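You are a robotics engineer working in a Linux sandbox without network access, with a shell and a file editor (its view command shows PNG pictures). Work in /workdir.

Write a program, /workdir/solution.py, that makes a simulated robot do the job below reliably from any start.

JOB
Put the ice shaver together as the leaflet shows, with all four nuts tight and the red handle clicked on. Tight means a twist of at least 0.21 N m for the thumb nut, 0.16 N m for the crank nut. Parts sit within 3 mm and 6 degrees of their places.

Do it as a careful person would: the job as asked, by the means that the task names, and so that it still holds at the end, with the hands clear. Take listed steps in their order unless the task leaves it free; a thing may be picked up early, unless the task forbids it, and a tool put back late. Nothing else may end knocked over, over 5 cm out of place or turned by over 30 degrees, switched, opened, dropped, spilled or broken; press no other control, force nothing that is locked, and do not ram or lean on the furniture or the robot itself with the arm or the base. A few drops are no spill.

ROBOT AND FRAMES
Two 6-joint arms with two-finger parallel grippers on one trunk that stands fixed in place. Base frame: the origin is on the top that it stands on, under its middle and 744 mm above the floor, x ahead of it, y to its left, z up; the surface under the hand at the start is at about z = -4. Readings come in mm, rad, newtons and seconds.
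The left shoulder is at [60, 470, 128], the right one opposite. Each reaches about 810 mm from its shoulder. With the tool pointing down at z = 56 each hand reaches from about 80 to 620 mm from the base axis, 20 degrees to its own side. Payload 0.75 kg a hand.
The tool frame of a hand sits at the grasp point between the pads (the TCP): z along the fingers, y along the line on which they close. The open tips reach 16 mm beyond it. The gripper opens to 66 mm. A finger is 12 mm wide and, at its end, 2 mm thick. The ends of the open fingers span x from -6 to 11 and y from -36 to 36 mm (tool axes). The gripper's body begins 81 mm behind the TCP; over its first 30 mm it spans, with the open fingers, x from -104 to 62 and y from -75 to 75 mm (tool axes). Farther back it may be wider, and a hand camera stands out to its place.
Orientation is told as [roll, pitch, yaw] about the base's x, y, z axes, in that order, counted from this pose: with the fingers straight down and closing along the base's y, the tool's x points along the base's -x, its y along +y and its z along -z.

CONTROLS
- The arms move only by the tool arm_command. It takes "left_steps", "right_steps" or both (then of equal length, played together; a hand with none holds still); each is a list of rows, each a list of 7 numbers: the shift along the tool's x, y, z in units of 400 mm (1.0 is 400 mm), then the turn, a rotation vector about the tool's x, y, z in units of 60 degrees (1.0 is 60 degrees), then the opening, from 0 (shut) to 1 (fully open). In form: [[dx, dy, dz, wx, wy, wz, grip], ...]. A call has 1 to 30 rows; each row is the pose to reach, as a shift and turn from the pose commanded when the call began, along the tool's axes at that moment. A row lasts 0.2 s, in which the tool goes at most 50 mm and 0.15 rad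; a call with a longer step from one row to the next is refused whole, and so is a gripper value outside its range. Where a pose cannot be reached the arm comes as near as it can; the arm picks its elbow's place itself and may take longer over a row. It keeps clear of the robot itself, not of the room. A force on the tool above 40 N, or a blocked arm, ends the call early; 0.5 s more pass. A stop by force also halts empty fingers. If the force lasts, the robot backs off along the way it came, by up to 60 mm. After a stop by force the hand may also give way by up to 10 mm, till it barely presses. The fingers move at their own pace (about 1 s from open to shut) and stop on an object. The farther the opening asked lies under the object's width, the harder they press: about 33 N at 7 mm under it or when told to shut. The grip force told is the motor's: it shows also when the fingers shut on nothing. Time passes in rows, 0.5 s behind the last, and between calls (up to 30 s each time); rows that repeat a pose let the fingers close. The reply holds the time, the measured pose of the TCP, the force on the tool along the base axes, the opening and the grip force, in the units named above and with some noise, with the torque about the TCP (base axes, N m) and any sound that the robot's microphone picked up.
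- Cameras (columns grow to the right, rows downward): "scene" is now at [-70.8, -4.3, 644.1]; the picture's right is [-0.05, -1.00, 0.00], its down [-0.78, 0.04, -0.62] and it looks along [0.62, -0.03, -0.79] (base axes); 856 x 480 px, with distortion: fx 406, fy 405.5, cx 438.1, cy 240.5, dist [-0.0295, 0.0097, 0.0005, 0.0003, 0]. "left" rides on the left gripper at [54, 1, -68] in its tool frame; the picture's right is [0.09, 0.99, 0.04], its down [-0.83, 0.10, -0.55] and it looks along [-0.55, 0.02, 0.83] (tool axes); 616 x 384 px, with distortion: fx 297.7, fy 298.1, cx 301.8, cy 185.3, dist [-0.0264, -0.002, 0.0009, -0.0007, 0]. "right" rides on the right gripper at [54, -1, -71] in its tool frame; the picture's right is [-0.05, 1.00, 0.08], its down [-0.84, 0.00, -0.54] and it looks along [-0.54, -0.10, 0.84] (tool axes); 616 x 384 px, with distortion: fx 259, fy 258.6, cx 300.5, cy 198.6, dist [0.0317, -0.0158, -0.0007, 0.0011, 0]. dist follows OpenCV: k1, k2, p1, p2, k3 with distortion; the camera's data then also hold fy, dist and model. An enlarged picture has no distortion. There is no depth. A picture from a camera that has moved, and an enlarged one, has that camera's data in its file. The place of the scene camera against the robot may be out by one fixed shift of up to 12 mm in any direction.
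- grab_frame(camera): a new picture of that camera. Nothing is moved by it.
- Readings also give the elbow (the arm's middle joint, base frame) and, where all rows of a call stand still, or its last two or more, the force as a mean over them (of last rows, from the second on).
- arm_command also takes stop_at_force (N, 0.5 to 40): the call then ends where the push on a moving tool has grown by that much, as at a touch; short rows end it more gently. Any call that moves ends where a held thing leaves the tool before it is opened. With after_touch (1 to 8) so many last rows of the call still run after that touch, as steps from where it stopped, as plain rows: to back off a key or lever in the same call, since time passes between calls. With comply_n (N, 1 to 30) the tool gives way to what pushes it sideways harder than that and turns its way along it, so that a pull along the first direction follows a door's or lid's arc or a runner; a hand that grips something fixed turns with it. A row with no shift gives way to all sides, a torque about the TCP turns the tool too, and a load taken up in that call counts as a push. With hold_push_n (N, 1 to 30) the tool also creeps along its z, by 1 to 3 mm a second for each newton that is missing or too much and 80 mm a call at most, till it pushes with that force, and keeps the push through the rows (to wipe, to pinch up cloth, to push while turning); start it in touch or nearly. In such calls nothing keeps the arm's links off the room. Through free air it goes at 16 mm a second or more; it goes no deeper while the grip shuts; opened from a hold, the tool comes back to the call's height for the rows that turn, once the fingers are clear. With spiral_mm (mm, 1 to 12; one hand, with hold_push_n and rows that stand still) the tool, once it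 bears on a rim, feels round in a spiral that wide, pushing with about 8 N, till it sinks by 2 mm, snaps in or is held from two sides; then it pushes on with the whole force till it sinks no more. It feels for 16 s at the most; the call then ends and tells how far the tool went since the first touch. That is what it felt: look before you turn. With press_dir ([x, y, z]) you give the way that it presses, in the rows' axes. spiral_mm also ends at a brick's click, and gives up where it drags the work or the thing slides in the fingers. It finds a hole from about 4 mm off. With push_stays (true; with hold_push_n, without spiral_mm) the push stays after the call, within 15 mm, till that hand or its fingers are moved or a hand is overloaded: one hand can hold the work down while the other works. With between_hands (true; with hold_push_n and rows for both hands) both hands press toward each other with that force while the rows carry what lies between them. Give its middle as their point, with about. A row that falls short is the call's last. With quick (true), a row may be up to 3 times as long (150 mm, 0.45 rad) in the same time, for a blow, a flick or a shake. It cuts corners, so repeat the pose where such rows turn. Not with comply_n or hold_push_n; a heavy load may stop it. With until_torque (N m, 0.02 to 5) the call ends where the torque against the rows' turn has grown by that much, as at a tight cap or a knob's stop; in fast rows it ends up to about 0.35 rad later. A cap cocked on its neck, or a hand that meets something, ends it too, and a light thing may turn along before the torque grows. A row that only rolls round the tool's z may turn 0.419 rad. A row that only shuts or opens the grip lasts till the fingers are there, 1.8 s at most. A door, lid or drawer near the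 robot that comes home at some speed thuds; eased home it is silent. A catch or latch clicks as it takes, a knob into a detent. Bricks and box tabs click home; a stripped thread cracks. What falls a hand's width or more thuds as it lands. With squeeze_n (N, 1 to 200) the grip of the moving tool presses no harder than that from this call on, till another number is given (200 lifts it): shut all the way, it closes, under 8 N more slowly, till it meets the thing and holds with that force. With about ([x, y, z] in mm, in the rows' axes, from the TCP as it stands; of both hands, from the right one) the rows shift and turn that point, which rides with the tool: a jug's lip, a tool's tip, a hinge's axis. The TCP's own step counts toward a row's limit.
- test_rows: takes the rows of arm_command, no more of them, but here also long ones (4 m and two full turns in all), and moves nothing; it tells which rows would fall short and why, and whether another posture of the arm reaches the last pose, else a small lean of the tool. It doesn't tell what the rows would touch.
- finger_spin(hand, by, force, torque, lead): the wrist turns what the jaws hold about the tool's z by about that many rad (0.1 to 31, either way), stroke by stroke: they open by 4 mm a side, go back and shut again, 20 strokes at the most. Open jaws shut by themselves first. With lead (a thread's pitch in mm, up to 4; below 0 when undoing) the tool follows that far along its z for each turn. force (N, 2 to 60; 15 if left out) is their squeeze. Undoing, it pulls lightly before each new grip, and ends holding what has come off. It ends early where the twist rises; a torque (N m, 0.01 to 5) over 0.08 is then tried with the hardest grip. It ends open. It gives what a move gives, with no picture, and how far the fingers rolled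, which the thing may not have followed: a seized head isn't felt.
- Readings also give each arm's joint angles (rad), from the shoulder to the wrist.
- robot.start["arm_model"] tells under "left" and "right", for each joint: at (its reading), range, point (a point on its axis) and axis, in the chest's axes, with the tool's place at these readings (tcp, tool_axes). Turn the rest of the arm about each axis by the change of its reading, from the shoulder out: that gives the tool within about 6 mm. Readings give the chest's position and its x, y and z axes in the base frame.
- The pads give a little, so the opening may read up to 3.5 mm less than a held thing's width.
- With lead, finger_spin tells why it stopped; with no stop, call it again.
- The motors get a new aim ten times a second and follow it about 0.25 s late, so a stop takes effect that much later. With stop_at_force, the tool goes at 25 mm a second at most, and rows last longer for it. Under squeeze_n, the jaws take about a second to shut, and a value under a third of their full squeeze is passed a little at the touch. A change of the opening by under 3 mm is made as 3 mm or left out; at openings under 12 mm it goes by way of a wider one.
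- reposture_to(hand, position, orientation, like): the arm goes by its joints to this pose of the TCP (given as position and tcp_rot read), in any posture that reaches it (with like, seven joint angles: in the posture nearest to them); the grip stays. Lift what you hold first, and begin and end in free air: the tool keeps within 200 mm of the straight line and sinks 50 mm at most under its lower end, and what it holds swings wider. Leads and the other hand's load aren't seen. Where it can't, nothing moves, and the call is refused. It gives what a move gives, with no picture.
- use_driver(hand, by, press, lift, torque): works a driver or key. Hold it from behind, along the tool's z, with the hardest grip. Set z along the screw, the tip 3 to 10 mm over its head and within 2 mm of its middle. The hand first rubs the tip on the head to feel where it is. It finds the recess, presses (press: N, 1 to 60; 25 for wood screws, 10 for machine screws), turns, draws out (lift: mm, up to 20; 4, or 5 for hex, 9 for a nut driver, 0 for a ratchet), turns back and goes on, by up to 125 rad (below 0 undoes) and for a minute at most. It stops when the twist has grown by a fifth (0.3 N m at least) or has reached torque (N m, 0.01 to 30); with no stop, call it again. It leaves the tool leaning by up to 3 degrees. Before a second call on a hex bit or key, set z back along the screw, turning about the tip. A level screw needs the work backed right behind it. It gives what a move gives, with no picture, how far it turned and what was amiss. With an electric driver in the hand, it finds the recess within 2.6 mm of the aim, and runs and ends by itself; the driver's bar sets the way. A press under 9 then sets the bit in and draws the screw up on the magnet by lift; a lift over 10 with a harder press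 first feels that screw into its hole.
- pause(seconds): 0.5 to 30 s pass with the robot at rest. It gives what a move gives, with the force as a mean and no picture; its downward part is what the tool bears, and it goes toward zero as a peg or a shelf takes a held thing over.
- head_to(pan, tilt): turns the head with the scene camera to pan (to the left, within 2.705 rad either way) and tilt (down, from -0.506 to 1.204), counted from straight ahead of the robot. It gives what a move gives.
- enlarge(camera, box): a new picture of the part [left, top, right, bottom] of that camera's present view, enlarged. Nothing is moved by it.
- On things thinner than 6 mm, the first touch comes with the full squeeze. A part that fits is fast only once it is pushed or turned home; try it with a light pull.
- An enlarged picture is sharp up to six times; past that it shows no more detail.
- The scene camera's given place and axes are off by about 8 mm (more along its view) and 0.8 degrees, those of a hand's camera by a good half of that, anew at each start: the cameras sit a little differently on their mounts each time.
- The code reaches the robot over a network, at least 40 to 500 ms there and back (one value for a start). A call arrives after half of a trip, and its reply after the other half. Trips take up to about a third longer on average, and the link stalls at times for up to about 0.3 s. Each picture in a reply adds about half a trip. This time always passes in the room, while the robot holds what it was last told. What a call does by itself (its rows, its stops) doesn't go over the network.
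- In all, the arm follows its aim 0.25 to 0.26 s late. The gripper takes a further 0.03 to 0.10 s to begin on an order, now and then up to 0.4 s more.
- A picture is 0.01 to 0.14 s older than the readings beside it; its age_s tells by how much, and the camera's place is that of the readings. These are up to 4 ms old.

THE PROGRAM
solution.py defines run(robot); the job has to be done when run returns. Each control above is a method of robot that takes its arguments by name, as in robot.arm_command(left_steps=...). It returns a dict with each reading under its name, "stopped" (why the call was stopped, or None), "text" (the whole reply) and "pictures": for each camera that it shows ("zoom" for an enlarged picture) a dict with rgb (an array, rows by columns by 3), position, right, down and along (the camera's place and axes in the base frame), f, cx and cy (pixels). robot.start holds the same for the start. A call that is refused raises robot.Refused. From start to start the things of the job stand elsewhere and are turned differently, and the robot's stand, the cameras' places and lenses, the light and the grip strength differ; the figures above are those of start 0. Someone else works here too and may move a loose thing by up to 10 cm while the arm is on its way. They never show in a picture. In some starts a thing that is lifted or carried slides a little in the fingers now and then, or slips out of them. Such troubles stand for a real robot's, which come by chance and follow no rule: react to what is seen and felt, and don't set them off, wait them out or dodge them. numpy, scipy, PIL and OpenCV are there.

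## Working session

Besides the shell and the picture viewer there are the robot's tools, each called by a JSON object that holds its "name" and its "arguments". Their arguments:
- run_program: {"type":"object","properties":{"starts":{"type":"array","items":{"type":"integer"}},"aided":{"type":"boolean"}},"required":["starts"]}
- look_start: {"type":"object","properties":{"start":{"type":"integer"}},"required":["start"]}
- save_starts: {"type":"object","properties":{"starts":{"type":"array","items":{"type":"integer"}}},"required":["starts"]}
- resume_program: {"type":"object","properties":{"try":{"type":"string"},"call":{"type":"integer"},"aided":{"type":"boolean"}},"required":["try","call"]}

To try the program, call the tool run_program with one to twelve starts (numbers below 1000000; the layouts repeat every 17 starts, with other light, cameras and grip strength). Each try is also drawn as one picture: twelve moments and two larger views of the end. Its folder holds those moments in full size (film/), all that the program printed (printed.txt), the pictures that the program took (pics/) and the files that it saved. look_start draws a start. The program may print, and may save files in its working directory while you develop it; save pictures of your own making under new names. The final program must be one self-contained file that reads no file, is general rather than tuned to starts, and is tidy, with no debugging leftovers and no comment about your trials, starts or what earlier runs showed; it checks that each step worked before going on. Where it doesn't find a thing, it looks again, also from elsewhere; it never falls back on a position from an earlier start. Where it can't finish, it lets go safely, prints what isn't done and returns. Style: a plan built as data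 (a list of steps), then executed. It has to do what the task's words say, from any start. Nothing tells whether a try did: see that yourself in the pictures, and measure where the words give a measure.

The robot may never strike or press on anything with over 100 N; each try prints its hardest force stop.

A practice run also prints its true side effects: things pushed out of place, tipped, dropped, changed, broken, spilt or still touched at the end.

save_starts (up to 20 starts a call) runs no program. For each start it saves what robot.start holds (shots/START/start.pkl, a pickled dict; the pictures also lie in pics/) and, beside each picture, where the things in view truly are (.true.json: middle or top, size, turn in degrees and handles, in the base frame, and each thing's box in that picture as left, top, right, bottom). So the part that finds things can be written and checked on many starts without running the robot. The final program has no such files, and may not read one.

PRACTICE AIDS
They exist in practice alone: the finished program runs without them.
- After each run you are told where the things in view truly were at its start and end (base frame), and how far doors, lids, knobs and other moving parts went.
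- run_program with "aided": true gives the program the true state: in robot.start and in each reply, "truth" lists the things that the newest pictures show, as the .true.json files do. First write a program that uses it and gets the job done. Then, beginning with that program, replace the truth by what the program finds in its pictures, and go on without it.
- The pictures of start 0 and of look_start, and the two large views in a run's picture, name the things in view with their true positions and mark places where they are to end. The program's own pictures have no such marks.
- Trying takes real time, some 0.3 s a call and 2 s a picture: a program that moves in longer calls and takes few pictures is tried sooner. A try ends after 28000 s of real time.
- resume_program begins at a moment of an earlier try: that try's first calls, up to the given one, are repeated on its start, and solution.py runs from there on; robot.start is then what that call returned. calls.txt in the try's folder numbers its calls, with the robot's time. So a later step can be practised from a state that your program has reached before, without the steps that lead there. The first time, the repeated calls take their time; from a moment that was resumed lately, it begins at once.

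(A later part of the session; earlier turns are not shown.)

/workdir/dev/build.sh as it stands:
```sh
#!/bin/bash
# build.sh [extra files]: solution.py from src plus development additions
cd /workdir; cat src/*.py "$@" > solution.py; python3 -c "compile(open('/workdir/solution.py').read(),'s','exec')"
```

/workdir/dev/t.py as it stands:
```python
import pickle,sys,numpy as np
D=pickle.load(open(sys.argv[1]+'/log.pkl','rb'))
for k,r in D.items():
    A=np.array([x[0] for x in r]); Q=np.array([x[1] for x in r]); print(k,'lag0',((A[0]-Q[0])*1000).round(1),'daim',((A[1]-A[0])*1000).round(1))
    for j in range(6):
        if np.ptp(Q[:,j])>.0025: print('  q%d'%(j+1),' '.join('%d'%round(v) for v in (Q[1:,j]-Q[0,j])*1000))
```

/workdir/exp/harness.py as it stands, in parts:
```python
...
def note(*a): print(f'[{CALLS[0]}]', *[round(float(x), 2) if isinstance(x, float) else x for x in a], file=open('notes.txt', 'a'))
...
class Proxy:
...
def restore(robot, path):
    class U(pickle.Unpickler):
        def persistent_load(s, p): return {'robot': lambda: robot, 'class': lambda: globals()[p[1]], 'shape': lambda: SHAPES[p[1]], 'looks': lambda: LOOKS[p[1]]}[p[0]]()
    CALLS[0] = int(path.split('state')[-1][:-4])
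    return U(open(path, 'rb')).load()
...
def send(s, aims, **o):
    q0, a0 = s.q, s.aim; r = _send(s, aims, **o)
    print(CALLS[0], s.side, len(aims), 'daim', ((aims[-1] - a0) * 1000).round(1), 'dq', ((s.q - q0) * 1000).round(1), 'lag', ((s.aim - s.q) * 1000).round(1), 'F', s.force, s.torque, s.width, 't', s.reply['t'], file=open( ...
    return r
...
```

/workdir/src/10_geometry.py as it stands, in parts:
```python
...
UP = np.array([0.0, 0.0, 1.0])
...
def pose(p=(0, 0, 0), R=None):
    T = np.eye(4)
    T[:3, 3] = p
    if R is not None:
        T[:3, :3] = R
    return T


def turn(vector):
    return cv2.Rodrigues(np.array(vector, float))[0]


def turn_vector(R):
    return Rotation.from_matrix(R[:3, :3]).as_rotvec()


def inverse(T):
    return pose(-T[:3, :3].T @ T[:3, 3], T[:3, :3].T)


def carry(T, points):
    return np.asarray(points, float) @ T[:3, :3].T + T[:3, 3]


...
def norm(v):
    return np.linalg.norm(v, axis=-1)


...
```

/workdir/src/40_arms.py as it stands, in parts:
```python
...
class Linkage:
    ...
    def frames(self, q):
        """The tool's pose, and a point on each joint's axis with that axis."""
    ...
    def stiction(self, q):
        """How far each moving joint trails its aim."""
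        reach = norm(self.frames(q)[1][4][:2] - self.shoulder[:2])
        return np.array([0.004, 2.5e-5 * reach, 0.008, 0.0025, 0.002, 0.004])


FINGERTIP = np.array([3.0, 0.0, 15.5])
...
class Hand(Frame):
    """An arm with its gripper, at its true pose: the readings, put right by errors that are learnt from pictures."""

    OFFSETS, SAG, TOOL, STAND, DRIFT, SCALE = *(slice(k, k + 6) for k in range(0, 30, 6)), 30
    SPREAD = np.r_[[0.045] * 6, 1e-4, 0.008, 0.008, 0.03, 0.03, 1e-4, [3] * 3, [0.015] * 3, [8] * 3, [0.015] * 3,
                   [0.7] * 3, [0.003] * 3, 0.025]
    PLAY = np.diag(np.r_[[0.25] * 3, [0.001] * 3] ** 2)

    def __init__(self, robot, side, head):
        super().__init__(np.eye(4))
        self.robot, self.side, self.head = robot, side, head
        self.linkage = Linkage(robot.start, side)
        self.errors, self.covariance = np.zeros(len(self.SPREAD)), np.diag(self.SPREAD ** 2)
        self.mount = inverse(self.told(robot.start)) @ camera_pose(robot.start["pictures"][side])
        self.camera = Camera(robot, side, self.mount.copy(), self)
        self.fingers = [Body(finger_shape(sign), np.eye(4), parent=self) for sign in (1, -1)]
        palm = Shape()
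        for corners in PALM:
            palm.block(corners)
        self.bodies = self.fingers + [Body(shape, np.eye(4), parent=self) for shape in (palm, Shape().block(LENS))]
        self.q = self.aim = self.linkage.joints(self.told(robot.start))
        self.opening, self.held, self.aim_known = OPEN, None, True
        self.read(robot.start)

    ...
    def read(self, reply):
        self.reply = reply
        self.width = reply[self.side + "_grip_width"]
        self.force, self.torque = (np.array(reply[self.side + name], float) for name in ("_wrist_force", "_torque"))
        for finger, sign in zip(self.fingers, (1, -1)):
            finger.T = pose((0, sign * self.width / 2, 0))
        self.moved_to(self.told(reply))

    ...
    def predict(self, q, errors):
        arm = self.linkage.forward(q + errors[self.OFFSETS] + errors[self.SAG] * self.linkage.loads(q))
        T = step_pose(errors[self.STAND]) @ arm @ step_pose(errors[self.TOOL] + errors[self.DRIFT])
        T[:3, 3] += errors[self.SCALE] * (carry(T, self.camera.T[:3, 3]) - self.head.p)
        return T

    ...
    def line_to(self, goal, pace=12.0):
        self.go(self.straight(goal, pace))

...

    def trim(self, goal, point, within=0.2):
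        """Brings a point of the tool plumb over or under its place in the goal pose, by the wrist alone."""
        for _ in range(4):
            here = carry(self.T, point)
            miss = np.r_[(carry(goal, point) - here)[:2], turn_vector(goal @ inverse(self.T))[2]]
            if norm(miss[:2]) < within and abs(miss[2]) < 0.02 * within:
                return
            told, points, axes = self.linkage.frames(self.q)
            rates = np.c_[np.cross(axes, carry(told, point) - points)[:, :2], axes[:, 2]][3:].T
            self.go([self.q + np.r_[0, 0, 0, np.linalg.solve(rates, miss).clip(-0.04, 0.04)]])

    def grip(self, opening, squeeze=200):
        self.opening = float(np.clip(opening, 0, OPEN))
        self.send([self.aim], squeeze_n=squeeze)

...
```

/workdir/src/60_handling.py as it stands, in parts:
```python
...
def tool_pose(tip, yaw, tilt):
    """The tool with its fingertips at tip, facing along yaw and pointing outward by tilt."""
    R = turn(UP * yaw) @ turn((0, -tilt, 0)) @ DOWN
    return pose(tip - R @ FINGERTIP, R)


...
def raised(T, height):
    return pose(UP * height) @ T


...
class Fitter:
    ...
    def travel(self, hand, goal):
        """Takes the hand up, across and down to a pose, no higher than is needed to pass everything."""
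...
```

```bash
cd /workdir; d=$(ls -d runs/* | tail -1); python3 dev/t.py $d; cat $d/notes.txt
```

```text
q5 lag0 [ -3.7 -14.6   2.3   0.1  -0.5   4. ] daim [0. 0. 0. 0. 2. 0.]
  q2 -2 -3 -2 -3 -5 -5 -5 -4 -3 -4 -3 -4 -4 -5 -5 -4 -4 -3 -4 -4
  q3 4 3 2 3 4 4 4 4 2 3 2 4 3 2 2 1 0 0 0 1
  q4 -1 -2 -3 -3 -2 -4 -5 -5 -3 -7 -4 -2 -2 -1 -4 -4 -4 -4 -5 -5
  q5 2 5 12 12 9 12 15 22 15 21 18 20 14 19 14 11 10 4 5 0
  q6 11 11 12 12 16 16 10 15 14 14 15 9 14 9 15 11 11 10 15 15
q4 lag0 [ -4.5 -10.5   1.5   5.3  -1.  -11.1] daim [0. 0. 0. 2. 0. 0.]
  q3 1 2 1 3 4 4 5 5 5 4 6 4 4 3 3 4 2 2 2 3
  q4 3 6 10 8 11 13 13 15 17 19 20 18 16 15 13 10 8 7 8 4
  q5 -1 -3 -1 -4 2 2 2 -3 4 2 1 5 4 3 5 4 2 1 -2 4
  q6 -3 -4 -5 1 -3 -3 2 -5 -3 1 -3 -5 0 -2 -5 2 1 1 -5 -2
q1 lag0 [-3.1 -8.3 -2.   1.4 -5.3 -9.1] daim [1. 0. 0. 0. 0. 0.]
  q1 0 0 0 0 1 2 2 4 4 6 7 8 7 8
  q2 1 1 1 0 1 0 2 2 1 2 2 2 1 3
  q3 -2 -2 -2 -1 -2 -1 -3 -3 -2 -3 -1 -1 1 -3
  q4 0 -2 -1 -2 -5 -4 -4 -6 -2 -4 -4 -5 -4 -5
  q5 3 3 -3 -3 -3 -3 0 -3 -3 -7 -2 -3 -8 -5
  q6 -3 -3 1 4 -3 2 3 2 3 4 4 -2 1 -3
q5 by q2 lag0 [  3.2 -11.1   1.    6.1  -0.7  -5.7] daim [0. 0. 0. 0. 2. 0.]
  q2 -2 -3 -2 -2 -1 -3 -2 -1 -1 -1 -1 -1 -1 -2 -2 -1 -2 -2 -2 -3
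  q3 3 5 3 3 1 5 4 2 3 2 2 3 1 2 1 0 2 1 2 3
  q4 1 1 2 3 3 4 4 4 4 5 5 2 2 2 2 0 0 3 3 4
  q5 9 4 13 9 12 13 13 21 20 22 22 16 19 19 19 11 15 8 5 2
  q6 0 -2 -2 -3 -3 -3 -4 -5 -5 -5 -5 -2 -3 -5 -5 -5 -4 -4 -6 -9
q4 by q2 lag0 [ 1.2 -8.6 -1.7  2.1 -2.7  3.8] daim [0. 0. 0. 2. 0. 0.]
  q3 3 3 3 3 2 1 -1 -7 -5 -6 -6 -7 -6 -6 -6 -6 -5 -5 -4 -5
  q4 -2 0 0 5 7 10 14 14 14 16 15 13 13 10 10 8 9 9 4 -5
  q5 0 -3 1 -2 2 4 3 4 1 1 1 7 6 4 4 2 4 4 1 2
  q6 2 0 1 1 1 1 0 0 1 0 0 1 1 0 0 1 0 0 2 2cat: runs/013_start16/notes.txt: No such file or directory
```

```bash
cd /workdir; python3 - <<'E'
s=open('/workdir/src/40_arms.py').read()
a=s.index("    def trim(self"); b=s.index("    def grip(self")
s=s[:a]+'''    def wrist_for(self, q, goal, point):
        """The joints q with the wrist set so that a point of the tool lies plumb over its place in the goal pose."""
        T = self.predict(q, self.errors)
        miss = np.r_[(carry(goal, point) - carry(T, point))[:2], turn_vector(goal @ inverse(T))[2]]
        told, points, axes = self.linkage.frames(q)
        rates = np.c_[np.cross(axes, carry(told, point) - points)[:, :2], axes[:, 2]][3:].T
        return q + np.r_[0, 0, 0, np.linalg.solve(rates, miss).clip(-0.05, 0.05)]

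    def trim(self, goal, point, rounds=2):
        """Lines a point of the tool up with the goal by the wrist, while friction holds the large joints still."""
        for k in range(rounds):
            self.wrist_lag += (self.aim - self.q - self.wrist_lag) * self.WRIST / (k + 1.5)
            aim = self.wrist_for(self.q, goal, point) + self.wrist_lag
            self.send([aim + (0, 0.006, 0, 0, 0, 0), aim])
        self.wrist_lag += (self.aim - self.q - self.wrist_lag) * self.WRIST / (rounds + 1)

    def dip(self, goal, point, depth):
        """Lowers a trimmed tool a little by the shoulder alone, and tells by how much it fell short."""
        height = carry(self.T, point)[2]
        lean = depth / norm((carry(self.T, point) - self.linkage.shoulder)[:2])
        lead = self.wrist_lag + self.linkage.stiction(self.q) * (0, 1, 0, 0, 0, 0)
        shares = np.linspace(0, 1, int(depth / 4) + 2)
        self.send([self.wrist_for(self.q + (0, lean * share, 0, 0, 0, 0), goal, point) + lead for share in shares])
        return carry(self.T, point)[2] - height + depth

'''+s[b:]
s=s.replace('''    PLAY = np''','''    WRIST = np.array([0, 0, 0, 1, 1, 1])
    PLAY = np''').replace('''        self.opening, self.held''','''        self.wrist_lag = np.zeros(6)
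        self.opening, self.held''')
open('/workdir/src/40_arms.py','w').write(s)
E
cat > exp/r.py <<'E'
def run(robot):
    robot = Proxy(robot); F = restore(robot,'/workdir/runs/009_start16/state55.pkl'); h=F.right; L=h.linkage; h.wrist_lag=np.zeros(6)
    rng=np.random.default_rng(0)
    for p,yaw,tilt in (((160,-100,60),.9,0),((200,40,130),1.3,.2),((380,-330,170),0,0),((330,-80,240),.7,.4)):
        F.travel(h,tool_pose(np.array(p)+UP*40,yaw,tilt))
        for k in range(5):
            G=tool_pose(np.array(p)+rng.uniform(-3,3,3),yaw,tilt); e=lambda: (carry(h.T,FINGERTIP)-carry(G,FINGERTIP))@turn(UP*h.q[0]); E=[]
            h.line_to(raised(G,32),20); h.line_to(raised(G,4),8); E.append(e())
            h.trim(G,FINGERTIP); E.append(e())
            if k<4: h.dip(G,FINGERTIP,E[-1][2]+5); E.append(e())
            h.line_to(raised(G,-18),6); E.append(e())
            note(*[x.round(1) for x in E],(h.wrist_lag[3:]*1000).round())
E
dev/build.sh exp/harness.py exp/e1.py exp/r.py
```

```text
(no output)
```

{"name": "resume_program", "arguments": {"try": "009_start16", "call": 55}}

```text
start 16: the program ran to its end; ended at 248 s after 125 calls; force stops 0; side effects: none; picture: runs/014_start16/film.png
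truly, at the start (base frame, mm): shaver base middle [384.0, -79.0, 55.0], turned -104.0 degrees; steel ice cup middle [309.0, 69.0, 31.0], turned -121.0 degrees; shaver leg middle [470.0, 309.0, 45.0], turned -155.0 degrees; shaver leg middle [424.0, 298.0, 45.0], turned -117.0 degrees; shaver leg middle [368.0, 272.0, 45.0], turned -110.0 degrees; shaver deck middle [436.0, 174.0, 18.0], turned 93.0 degrees; grating disc middle [457.0, -280.0, 13.0], turned -127.0 degrees; ice chamber middle [461.0, -383.0, 36.0], turned -100.0 degrees; spiked pusher middle [461.0, -450.0, 64.0], turned 128.0 degrees; chamber head middle [385.0, -363.0, 16.0], turned -113.0 degrees; brass bush middle [392.0, -276.0, 16.0], turned -91.0 degrees; crank arm middle [327.0, -303.0, 26.0], turned -89.0 degrees; thumb nut middle [281.0, 274.0, 12.0], turned -50.0 degrees; thumb nut middle [284.0, 215.0, 12.0], turned 155.0 degrees; thumb nut middle [333.0, -381.0, 12.0], turned 33.0 degrees; crank nut middle [308.0, 140.0, 12.0], turned 139.0 degrees
truly, at the end (base frame, mm): shaver base middle [384.0, -79.0, 55.0], turned -104.0 degrees; steel ice cup middle [309.0, 69.0, 31.0], turned -121.0 degrees; shaver leg middle [470.0, 309.0, 45.0], turned -155.0 degrees; shaver leg middle [424.0, 298.0, 45.0], turned -117.0 degrees; shaver leg middle [368.0, 272.0, 45.0], turned -110.0 degrees; shaver deck middle [436.0, 174.0, 18.0], turned 93.0 degrees; grating disc middle [457.0, -280.0, 13.0], turned -127.0 degrees; ice chamber middle [461.0, -383.0, 36.0], turned -100.0 degrees; spiked pusher middle [461.0, -450.0, 64.0], turned 128.0 degrees; chamber head middle [385.0, -363.0, 16.0], turned -113.0 degrees; brass bush middle [392.0, -276.0, 16.0], turned -91.0 degrees; crank arm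 middle [327.0, -303.0, 26.0], turned -89.0 degrees; thumb nut middle [281.0, 274.0, 12.0], turned -50.0 degrees; thumb nut middle [284.0, 215.0, 12.0], turned 155.0 degrees; thumb nut middle [333.0, -381.0, 12.0], turned 33.0 degrees; crank nut middle [308.0, 140.0, 12.0], turned 139.0 degrees
```

```bash
cd /workdir; d=$(ls -d runs/* | tail -1); cat $d/notes.txt; sed -n '9,20p;41,52p' $d/moves.txt | cut -d F -f1
```

```text
[64] [-1.9 -2.   3.2] [ 0.4 -0.4  2.9] [ 0.5 -0.2 -4.2] [ -1.3  -2.8 -19.8] [ 8. -1. -2.]
[70] [-0.5 -0.7  3.5] [ 0.4 -0.4  2.6] [ 0.2  0.7 -6.1] [  0.1  -0.4 -17.9] [ 14.  -4. -12.]
[76] [-0.  -2.6  5.1] [0.8 0.8 4. ] [-0.1  0.8 -5.5] [ -0.7  -3.2 -19.2] [ 13.  -5. -10.]
[82] [-0.  -2.1  3.1] [0.8 0.6 2.5] [ 0.   0.4 -5.7] [ -0.5  -2.  -20.2] [ 12.  -2. -10.]
[87] [ 0.  -1.1  4.5] [ 0.9 -0.2  3.5] [ -0.    0.1 -17. ] [ 16.  -7. -16.]
[95] [-2.   1.   1.1] [-0.8  1.2  1.4] [-0.7 -0.3 -9.9] [ -0.1   1.8 -22.5] [12. -7. -7.]
[101] [-2.1 -3.3  0.8] [-0.4  0.7  1.5] [ 0.9  0.8 -9.4] [ -0.3  -1.6 -23.2] [12. -9. -5.]
[107] [-0.2 -0.4  5.2] [ 0.2 -0.3  2.6] [  0.    0.6 -10.6] [ -0.8   1.1 -24.6] [ 14. -10.  -5.]
[113] [-1.  -0.6  5.1] [-0.1  1.1  3.2] [ 1.3 -0.2 -9.8] [ -0.7   0.2 -22.5] [12. -9. -9.]
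[118] [-1.5 -1.1  6.1] [-0.3  0.6  5.6] [ -0.3   1.  -21.3] [13. -6. -5.]
[126] [0.4 1.2 3.9] [0.7 1.6 3.5] [ 0.4  0.4 -2.7] [ -0.9   1.1 -16.3] [-7. -3.  1.]
[132] [-0.6  0.5  4.4] [ 0.3 -0.   4. ] [-0.2 -0.3 -3.4] [ -1.    0.6 -18. ] [-8. -2.  5.]
[138] [-0.5  1.2  5.3] [ 0.5 -0.7  5.1] [ 1.1 -0.5 -2.1] [ -0.5   0.5 -17.6] [-10.  -4.   7.]
[144] [1.  0.5 4.1] [1.2 0.1 3.3] [ 0.3 -0.5 -3.6] [  0.3   0.5 -17.5] [-10.  -1.   6.]
[149] [ 1.3 -0.9  5.2] [ 1.1 -0.4  5.2] [  0.1   0.3 -16.7] [-9. -3.  9.]
[157] [-1.7 -1.   4. ] [ 1.  -0.9  4.9] [ 2.3 -1.  -6.1] [ -0.7   0.5 -20.2] [ 2. -9.  1.]
[163] [-0.4  0.2  2.8] [ 2.3 -0.9  3.4] [ 0.6 -0.2 -5.4] [ -0.6   1.4 -19.7] [ 4. -6.  1.]
[169] [-0.  -2.1  3.1] [ 0.6 -0.5  2.6] [ 2.9  0.6 -6.2] [  0.6  -0.9 -20.7] [  6. -10.  -0.]
[175] [-1.3 -1.9  4.3] [0.7 0.1 4.8] [ 0.6  0.1 -5.3] [ -0.6  -0.5 -20.9] [ 6. -5.  3.]
[180] [-0.3  0.8  3.1] [0.1 0.1 2.8] [  0.7   0.6 -19.1] [ 7. -8. -3.]
65 right 3 daim [  15.6  -88.5 -121.5    7.4  178.6   20.4] dq [  19.6  -65.7 -101.     1.2  167.1   19.7] lag [  1.5 -15.2 -14.2  15.2   7.   -6.1] 
66 right 3 daim [-10.4  51.9  67.5  -0.5 -91.2  -9.6] dq [ -1.3  30.7  44.5  -0.8 -77.9  -0. ] lag [ -7.6   6.    8.8  15.5  -6.2 -15.7] 
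67 right 2 daim [ 7.6 -6.  -8.8  1.4 -0.9  2.5] dq [ 0.   2.1  0.3  1.4  0.3 -0.6] lag [ -0.   -2.1  -0.3  15.4  -7.4 -12.6] 
68 right 2 daim [ 0.   2.1  0.3  0.8 -2.1 -0.5] dq [-0.5 -0.9  1.3  1.  -7.6 -0.7] lag [  0.5   0.9  -1.3  15.2  -1.9 -12.3] 
69 right 3 daim [-0.5 28.4  1.3  0.7 -6.1 -0.5] dq [-0.3 22.6  0.3  5.5 -5.6 -7.3] lag [ 0.3  6.7 -0.3 10.4 -2.4 -5.5] 
70 right 2 daim [ -8.1   8.   43.1  -3.3 -59.6  -0.8] dq [ -3.3   7.5  32.9  -1.  -56.1  -0.6] lag [-4.5  7.1 10.   8.1 -5.8 -5.7] 
71 right 3 daim [ -8.1 -81.5 -99.6   1.  153.1  -9.8] dq [ -5.2 -59.9 -83.7  -2.  151.5  -4.1] lag [ -7.3 -14.4  -6.   11.1  -4.2 -11.4] 
72 right 4 daim [ -3.2  52.5  66.8  -0.5 -92.5  -0.6] dq [ -7.   27.7  52.   -1.1 -90.3  -4.4] lag [-3.5 10.4  8.9 11.7 -6.4 -7.6] 
73 right 2 daim [  3.5 -10.4  -8.9  14.5   0.3  -8.1] dq [-0.1  1.9 -0.1  9.4 -0.4 -4.4] lag [  0.1  -1.9   0.1  16.7  -5.7 -11.2] 
74 right 2 daim [-0.1  1.9 -0.1  1.7 -0.2 -1. ] dq [ 0.1  2.2 -1.4  8.  -1.9 -2.5] lag [-0.1 -2.2  1.4 10.4 -4.  -9.7] 
75 right 4 daim [ 0.1 35.1 -1.4 -2.5 -4.4  1.2] dq [-1.1 23.5  2.1  1.2 -6.4 -4.3] lag [ 1.1  9.4 -2.1  6.8 -2.  -4.2] 
76 right 3 daim [  5.5   6.9  45.7 -20.5 -62.5  18. ] dq [  1.8   9.2  37.7 -26.  -61.8  17.1] lag [ 4.8  7.2  6.  12.3 -2.6 -3.3] 
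97 right 4 daim [ -1.   33.8 102.   -0.4 -94.7   1.6] dq [ -7.    7.2  83.5   2.1 -87.   -1.4] lag [-3.3  8.4  1.9 12.3 -5.6 -6.4] 
98 right 2 daim [  3.3  -8.4  -1.9  16.  -10.3  -3.3] dq [-0.8  0.4 -1.8 13.6 -4.1 -4.6] lag [  0.8  -0.4   1.8  14.6 -11.8  -5.1] 
99 right 2 daim [-0.8  0.4 -1.8  3.  -0.2 -0.7] dq [ 0.  -0.6  0.4  7.7 -2.1 -4.1] lag [-0.   0.6 -0.4  9.9 -9.9 -1.7] 
100 right 3 daim [ 0.  23.9  0.4 -1.8 -0.8  1.7] dq [ 0.1 22.1 -1.1 -0.9 -4.9  0.7] lag [-0.1  2.5  1.1  9.  -5.7 -0.7] 
101 right 2 daim [  6.7 -28.6  62.  -23.9 -58.   13.8] dq [  2.8  -2.8  51.6 -20.3 -55.1   9.7] lag [  3.8 -23.3  11.5   5.4  -8.6   3.4] 
102 right 3 daim [   4.8  -15.6 -181.9    6.7  179.7   -8. ] dq [   8.1  -13.  -173.    -1.9  184.4   -1.2] lag [  0.5 -25.9   2.5  14.  -13.4  -3.5] 
103 right 4 daim [ -8.4   1.8 104.7  -0.4 -97.    9.1] dq [ -1.2  -1.5  90.4   0.1 -95.7   7.4] lag [ -6.7 -22.6  16.8  13.5 -14.7  -1.8] 
104 right 2 daim [  6.7  22.6 -16.8   1.5   1.1  -3. ] dq [ 0.3  2.4 -0.4 -0.4 -8.   1. ] lag [-0.3 -2.4  0.4 15.4 -5.7 -5.7] 
105 right 2 daim [ 0.3  2.4 -0.4  0.1  3.5 -1.3] dq [-0.2  4.  -1.8  0.5  8.7 -0.9] lag [  0.2  -4.    1.8  15.  -10.9  -6.1] 
106 right 3 daim [-0.2 30.6 -1.8 -0.   2.2 -0.2] dq [ 1.  24.6  1.   0.7  0.4 -0.1] lag [-1.   2.  -1.  14.3 -9.2 -6.2] 
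107 right 2 daim [ -7.6 -39.   79.3  -2.1 -75.2  -3.9] dq [ -0.5 -12.7  69.7   1.7 -76.5  -3.9] lag [ -8.1 -24.3   8.6  10.5  -7.9  -6.2] 
108 right 3 daim [  -7.6  -22.6 -165.2    2.2  169.8  -10.2] dq [  -3.9  -23.4 -141.5   -3.3  160.    -5. ] lag [-11.8 -23.6 -15.1  16.    1.9 -11.4] 
```

```bash
cd /workdir; wc -l src/*.py exp/*.py dev/*; cat src/10_geometry.py src/40_arms.py
```

```text
      96 src/10_geometry.py
     135 src/20_shapes.py
      88 src/25_parts.py
     251 src/30_vision.py
     295 src/40_arms.py
     125 src/50_bench.py
     347 src/60_handling.py
      34 exp/e1.py
      53 exp/harness.py
      12 exp/r.py
      18 exp/survey_log.py
   10011 dev/a.png
      30 dev/an1.py
      28 dev/an2.py
   15218 dev/b.png
       4 dev/bodies.pkl
       3 dev/build.sh
    4954 dev/c.png
      64 dev/cal.py
    2261 dev/cal16.pkl
    2371 dev/cal3.pkl
    2292 dev/cal5.pkl
      55 dev/fing.py
   14968 dev/m0.png
   12107 dev/m1.png
       9 dev/mont.py
      16 dev/sv.py
       6 dev/t.py
      44 dev/tools.py
      50 dev/x0.py
   65945 total
"""Assembles the ice shaver with two arms, guided by shape models fitted to the camera pictures."""

from collections import namedtuple

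import cv2
import numpy as np
from scipy.ndimage import maximum_filter
from scipy.spatial import ConvexHull
from scipy.spatial.transform import Rotation

# ---------------------------------------------------------------- geometry

UP = np.array([0.0, 0.0, 1.0])
DOWN = np.diag([-1.0, 1.0, -1.0])


def pose(p=(0, 0, 0), R=None):
    T = np.eye(4)
    T[:3, 3] = p
    if R is not None:
        T[:3, :3] = R
    return T


def turn(vector):
    return cv2.Rodrigues(np.array(vector, float))[0]


def turn_vector(R):
    return Rotation.from_matrix(R[:3, :3]).as_rotvec()


def inverse(T):
    return pose(-T[:3, :3].T @ T[:3, 3], T[:3, :3].T)


def carry(T, points):
    return np.asarray(points, float) @ T[:3, :3].T + T[:3, 3]


def step_pose(step):
    return pose(step[:3], turn(step[3:]))


def step_between(A, B):
    """Shift and turn from pose A to pose B, in A's axes."""
    D = inverse(A) @ B
    return np.r_[D[:3, 3], turn_vector(D)]


def upright(p, yaw=0.0):
    return pose(p, turn(UP * yaw))


def yaw_of(T):
    return np.arctan2(T[1, 0], T[0, 0])


def lean_of(T):
    return np.arccos(np.clip(T[2, 2], -1, 1))


def wrap(angle, period=2 * np.pi):
    return (angle + period / 2) % period - period / 2


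def norm(v):
    return np.linalg.norm(v, axis=-1)


def unit(v):
    return v / (norm(v)[..., None] + 1e-12)


class Frame:
    """A pose that rides on another frame, or on the room."""

    def __init__(self, T, parent=None):
        self.T, self.parent = T, parent

    def world(self):
        return self.T if self.parent is None else self.parent.world() @ self.T

    def chain(self):
        return [self] + ([] if self.parent is None else self.parent.chain())

    def attach(self, parent):
        T = self.world()
        self.T = T if parent is None else inverse(parent.world()) @ T
        self.parent = parent

    @property
    def p(self):
        return self.world()[:3, 3].copy()


# ---------------------------------------------------------------- arms

class Trouble(Exception):
    """Something did not go as planned."""


class Lost(Trouble):
    """A part is not where it was believed to be."""


class Camera(Frame):
    def __init__(self, robot, name, T, parent=None):
        super().__init__(T, parent)
        self.robot, self.name = robot, name
        self.picture = robot.start["pictures"][name]
        self.lens = View(self.picture, self)

    def wide(self):
        self.picture = self.robot.grab_frame(camera=self.name)["pictures"][self.name]
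        return View(self.picture, self)

    def close(self, centre, half):
        """An enlarged view that spans about half (mm, across and down) to each side of a point."""
        limits = self.lens.limits
        half = np.clip(np.divide(half, self.lens.pixel_size(centre)), 20, limits / 2)
        middle = np.clip(self.lens.project(centre), half, limits - half)
        reply = self.robot.enlarge(camera=self.name, box=np.r_[middle - half, middle + half].round().tolist())
        self.picture = reply["pictures"]["zoom"]
        return View(self.picture, self)


class Linkage:
    """An arm's joints: swing, lean of the upper arm, elbow bend, forearm roll, wrist bend and tool roll."""

    AXES = np.eye(3)[[2, 1, 1, 2, 1, 2]]
    LOW = np.array([-2.9, -1.5, 0.25, -2.0, 0.25, -2.98])
    HIGH = np.array([2.9, 1.37, 2.8, 2.0, 2.15, 2.98])

    def __init__(self, start, side):
        model = start["arm_model"][side]
        shoulder, elbow, wrist = np.array(model["point"], float)[[1, 3, 5]]
        self.shoulder = shoulder + start["chest position"]
        self.upper, self.fore, self.tool = norm(elbow - shoulder), norm(wrist - elbow), norm(model["tcp"] - wrist)

    def frames(self, q):
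        """The tool's pose, and a point on each joint's axis with that axis."""
        p, R, points, axes = self.shoulder, np.eye(3), [], []
        for axis, angle, length in zip(self.AXES, q, (0, self.upper, self.fore, 0, self.tool, 0)):
            points.append(p)
            axes.append(R @ axis)
            R = R @ turn(axis * angle)
            p = p + length * R[:, 2]
        return pose(p, R), np.array(points), np.array(axes)

    def forward(self, q):
        return self.frames(q)[0]

    def joints(self, T):
        d = T[:3, 3] - self.tool * T[:3, 2] - self.shoulder
        bend = np.arccos(np.clip((d @ d - self.upper ** 2 - self.fore ** 2) / (2 * self.upper * self.fore), -1, 1))
        swing = np.arctan2(d[1], d[0])
        lean = np.arctan2(norm(d[:2]), d[2]) - np.arctan2(self.fore * np.sin(bend), self.upper + self.fore * np.cos(bend))
        R = (turn(UP * swing) @ turn((0, lean + bend, 0))).T @ T[:3, :3]
        return np.array([swing, lean, bend, np.arctan2(R[1, 2], R[0, 2]), lean_of(R), np.arctan2(R[2, 1], -R[2, 0])])

    def allows(self, q):
        return bool(((q > self.LOW) & (q < self.HIGH)).all())

    def loads(self, q):
        """The torque of the arm's own weight at each joint (N m)."""
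        _, points, axes = self.frames(q)
        masses = ((2, (points[1] + points[2]) / 2, 0.8), (3, (points[2] + 2 * points[3]) / 3, 0.75),
                  (5, (points[4] + points[5]) / 2, 0.9))
        across = np.cross(axes, UP)
        return 9.81e-3 * sum(kg * ((at - points) * across).sum(1) * (np.arange(6) < n) for n, at, kg in masses)

    def stiction(self, q):
        """How far each moving joint trails its aim."""
        reach = norm(self.frames(q)[1][4][:2] - self.shoulder[:2])
        return np.array([0.004, 2.5e-5 * reach, 0.008, 0.0025, 0.002, 0.004])


FINGERTIP = np.array([3.0, 0.0, 15.5])
OPEN = 66.0
FINGER = np.vstack([box((-3, 9), (-0.5, 2.5), (16.3,)), box((-30, 24), (4, 34), (-60,))])
PALM = [box((-30, 24), (-76, 76), (-112, -79)), box((-30, 24), (-62, 62), (-81, -60)),
        box((-105, 20), (-28, 28), (-140, -80)), box((-35, 35), (-38, 38), (-235, -110))]
LENS = box((38, 68), (-15, 15), (-100, -56))


def finger_shape(side):
    shape = Shape().block(FINGER * (1, side, 1))
    outer, far, near = np.array([(8, 1.5, 15.5), (-1.87, -0.15, 15.5), (8, -0.05, 15.5)])
    for ends in ((outer, outer + (6.97, 15.26, -35)), (far, far + (-18.2, 5.05, -50)), (far, near), (near, outer)):
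        shape.line(*np.multiply(ends, (1, side, 1)))
    return shape


def cloud(corners, gap):
    """Points that fill a convex solid, about gap apart."""
    share = np.linspace(0, 1, 25)[:, None, None, None]
    points = np.vstack([corners, (corners[:, None] * share + corners * (1 - share)).reshape(-1, 3)])
    return points[np.unique((points // gap), axis=0, return_index=True)[1]]


FINGER_POINTS = cloud(FINGER, 5)
PALM_POINTS = np.vstack([cloud(corners, 14) for corners in PALM + [LENS]])


def gripper_points(opening):
    finger = FINGER_POINTS + (0, opening / 2, 0)
    return np.vstack([finger, finger * (1, -1, 1), PALM_POINTS])


class Hand(Frame):
    """An arm with its gripper, at its true pose: the readings, put right by errors that are learnt from pictures."""

    OFFSETS, SAG, TOOL, STAND, DRIFT, SCALE = *(slice(k, k + 6) for k in range(0, 30, 6)), 30
    SPREAD = np.r_[[0.045] * 6, 1e-4, 0.008, 0.008, 0.03, 0.03, 1e-4, [3] * 3, [0.015] * 3, [8] * 3, [0.015] * 3,
                   [0.7] * 3, [0.003] * 3, 0.025]
    WRIST = np.array([0, 0, 0, 1, 1, 1])
    PLAY = np.diag(np.r_[[0.25] * 3, [0.001] * 3] ** 2)

    def __init__(self, robot, side, head):
        super().__init__(np.eye(4))
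        self.robot, self.side, self.head = robot, side, head
        self.linkage = Linkage(robot.start, side)
        self.errors, self.covariance = np.zeros(len(self.SPREAD)), np.diag(self.SPREAD ** 2)
        self.mount = inverse(self.told(robot.start)) @ camera_pose(robot.start["pictures"][side])
        self.camera = Camera(robot, side, self.mount.copy(), self)
        self.fingers = [Body(finger_shape(sign), np.eye(4), parent=self) for sign in (1, -1)]
        palm = Shape()
        for corners in PALM:
            palm.block(corners)
        self.bodies = self.fingers + [Body(shape, np.eye(4), parent=self) for shape in (palm, Shape().block(LENS))]
        self.q = self.aim = self.linkage.joints(self.told(robot.start))
        self.wrist_lag = np.zeros(6)
        self.opening, self.held, self.aim_known = OPEN, None, True
        self.read(robot.start)

    def told(self, reply):
        return pose(reply[self.side + "_position"], Rotation.from_euler("xyz", reply[self.side + "_tcp_rot"]).as_matrix() @ DOWN)

    def read(self, reply):
        self.reply = reply
        self.width = reply[self.side + "_grip_width"]
        self.force, self.torque = (np.array(reply[self.side + name], float) for name in ("_wrist_force", "_torque"))
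        for finger, sign in zip(self.fingers, (1, -1)):
            finger.T = pose((0, sign * self.width / 2, 0))
        self.moved_to(self.told(reply))

    def moved_to(self, told):
        q = self.linkage.joints(told)
        kept = np.ones(len(self.errors))
        kept[self.DRIFT] = np.exp(-norm(q - self.q) / 0.6)
        self.errors *= kept
        self.covariance = self.covariance * np.outer(kept, kept) + np.diag((1 - kept ** 2) * self.SPREAD ** 2)
        self.q, self.T = q, self.predict(q, self.errors)

    def predict(self, q, errors):
        arm = self.linkage.forward(q + errors[self.OFFSETS] + errors[self.SAG] * self.linkage.loads(q))
        T = step_pose(errors[self.STAND]) @ arm @ step_pose(errors[self.TOOL] + errors[self.DRIFT])
        T[:3, 3] += errors[self.SCALE] * (carry(T, self.camera.T[:3, 3]) - self.head.p)
        return T

    def joints_for(self, T):
        """The joint readings at which the tool truly has this pose."""
        errors, T = self.errors, T.copy()
        T[:3, 3] -= errors[self.SCALE] / (1 + errors[self.SCALE]) * (carry(T, self.camera.T[:3, 3]) - self.head.p)
        arm = inverse(step_pose(errors[self.STAND])) @ T @ inverse(step_pose(errors[self.TOOL] + errors[self.DRIFT]))
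        q = level = self.linkage.joints(arm) - errors[self.OFFSETS]
        for _ in range(2):
            q = level - errors[self.SAG] * self.linkage.loads(q)
        return q

    def belief(self):
        """This hand as a loose frame for a fit."""
        self.rates = np.stack([step_between(self.T, self.predict(self.q, self.errors + nudge)) / 1e-5
                               for nudge in np.eye(len(self.errors)) * 1e-5], 1)
        return Loose(self, self.rates @ self.covariance @ self.rates.T + self.PLAY)

    def learn(self, belief):
        """Takes in where a fit has put this hand."""
        gain = self.covariance @ self.rates.T @ belief.weight
        self.errors = self.errors + gain @ step_between(belief.mean, self.T)
        self.covariance = self.covariance - gain @ (np.linalg.inv(belief.weight) - belief.covariance) @ gain.T
        self.errors[self.DRIFT] += step_between(self.predict(self.q, self.errors), self.T)
        self.T = self.predict(self.q, self.errors)

    def view(self, centre=None, half=None):
        view = self.camera.wide() if centre is None else self.camera.close(centre, half)
        self.moved_to(camera_pose(self.camera.picture) @ inverse(self.mount))
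        return view

    def send(self, aims, **options):
        """Plays joint aims as rows. Returns why the robot stopped early, if it did."""
        for first in range(0, len(aims), 20):
            origin, chunk = self.linkage.forward(self.aim), aims[first:first + 20]
            steps = np.array([step_between(origin, self.linkage.forward(q)) for q in chunk])
            rows = np.c_[steps[:, :3] / 400, steps[:, 3:] / np.radians(60), np.full(len(chunk), self.opening / OPEN)]
            self.read(self.robot.arm_command(**{self.side + "_steps": rows.tolist()}, **options))
            stopped = self.reply["stopped"] or ("short by" in self.reply["text"] and "out of reach")
            if stopped:
                self.aim, self.aim_known = self.q, False
                return stopped
            self.aim = chunk[-1]
        return None

    def follow(self, path, **options):
        """Moves the joints along a path, with each aim led by as much as friction holds the joint back."""
        lead, extreme, aims = self.aim - self.q, self.q, []
        for q in path:
            stiction = self.linkage.stiction(q)
            way = np.sign(q - extreme) * (np.abs(q - extreme) > 0.15 * stiction)
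            lead = np.where(way != 0, way * np.clip(way * lead, 0.9 * stiction, 1.6 * stiction), lead)
            extreme = np.where(way != 0, q, extreme)
            aims.append(q + lead)
        return self.send(aims, **options)

    def straight(self, goal, pace, start=None):
        """A joint path along a straight line, pace (mm) to a row."""
        start = self.T if start is None else start
        step = step_between(start, goal)
        count = int(max(norm(step[:3]) / pace, norm(step[3:]) / 0.09)) + 1
        return [self.joints_for(start @ step_pose(step * (k + 1) / count)) for k in range(count)]

    def swing(self, start, end):
        """A path on which all joints turn evenly."""
        poses = [self.linkage.forward(q) for q in np.linspace(start, end, 9)]
        steps = np.array([step_between(a, b) for a, b in zip(poses, poses[1:])])
        count = int(8 * max(norm(steps[:, :3]).max() / 28, norm(steps[:, 3:]).max() / 0.1)) + 1
        return list(np.linspace(start, end, count + 1)[1:])

    def go(self, path):
        if not all(self.linkage.allows(q) for q in path[-1:]):
            raise Trouble(f"the {self.side} arm does not reach there")
        stopped = self.follow(path)
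        if stopped:
            raise Trouble(f"the {self.side} arm stopped: {stopped}")

    def line_to(self, goal, pace=12.0):
        self.go(self.straight(goal, pace))

    def rise(self, height, pace=12.0):
        self.line_to(pose(UP * height) @ self.T, pace)

    def sink(self, depth, pace=6.0):
        """Goes straight down, and tells by how much the fingertips fell short."""
        goal = pose(-UP * depth) @ self.T
        self.line_to(goal, pace)
        return (carry(self.T, FINGERTIP) - carry(goal, FINGERTIP))[2]

    def ease(self):
        """Stops pressing on whatever the hand touches."""
        self.send([self.q + 0.2 * np.clip(self.aim - self.q, -0.01, 0.01)])

    def wrist_for(self, q, goal, point):
        """The joints q with the wrist set so that a point of the tool lies plumb over its place in the goal pose."""
        T = self.predict(q, self.errors)
        miss = np.r_[(carry(goal, point) - carry(T, point))[:2], turn_vector(goal @ inverse(T))[2]]
        told, points, axes = self.linkage.frames(q)
        rates = np.c_[np.cross(axes, carry(told, point) - points)[:, :2], axes[:, 2]][3:].T
        return q + np.r_[0, 0, 0, np.linalg.solve(rates, miss).clip(-0.05, 0.05)]

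    def trim(self, goal, point, rounds=2):
        """Lines a point of the tool up with the goal by the wrist, while friction holds the large joints still."""
        for k in range(rounds):
            self.wrist_lag += (self.aim - self.q - self.wrist_lag) * self.WRIST / (k + 1.5)
            aim = self.wrist_for(self.q, goal, point) + self.wrist_lag
            self.send([aim + (0, 0.006, 0, 0, 0, 0), aim])
        self.wrist_lag += (self.aim - self.q - self.wrist_lag) * self.WRIST / (rounds + 1)

    def dip(self, goal, point, depth):
        """Lowers a trimmed tool a little by the shoulder alone, and tells by how much it fell short."""
        height = carry(self.T, point)[2]
        lean = depth / norm((carry(self.T, point) - self.linkage.shoulder)[:2])
        lead = self.wrist_lag + self.linkage.stiction(self.q) * (0, 1, 0, 0, 0, 0)
        shares = np.linspace(0, 1, int(depth / 4) + 2)
        self.send([self.wrist_for(self.q + (0, lean * share, 0, 0, 0, 0), goal, point) + lead for share in shares])
        return carry(self.T, point)[2] - height + depth

    def grip(self, opening, squeeze=200):
        self.opening = float(np.clip(opening, 0, OPEN))
        self.send([self.aim], squeeze_n=squeeze)

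    def take_aim(self):
        """After a stop the robot's own aim is unknown; this sets it anew, in free air."""
        if not self.aim_known:
            aim, T = self.q, self.linkage.forward(self.q)
            angles = Rotation.from_matrix(T[:3, :3] @ DOWN).as_euler("xyz")
            self.read(self.robot.reposture_to(hand=self.side, position=T[:3, 3].tolist(), orientation=angles.tolist(),
                                              like=list(self.reply[self.side + "_joint angles"])))
            self.aim, self.aim_known = aim, True
```

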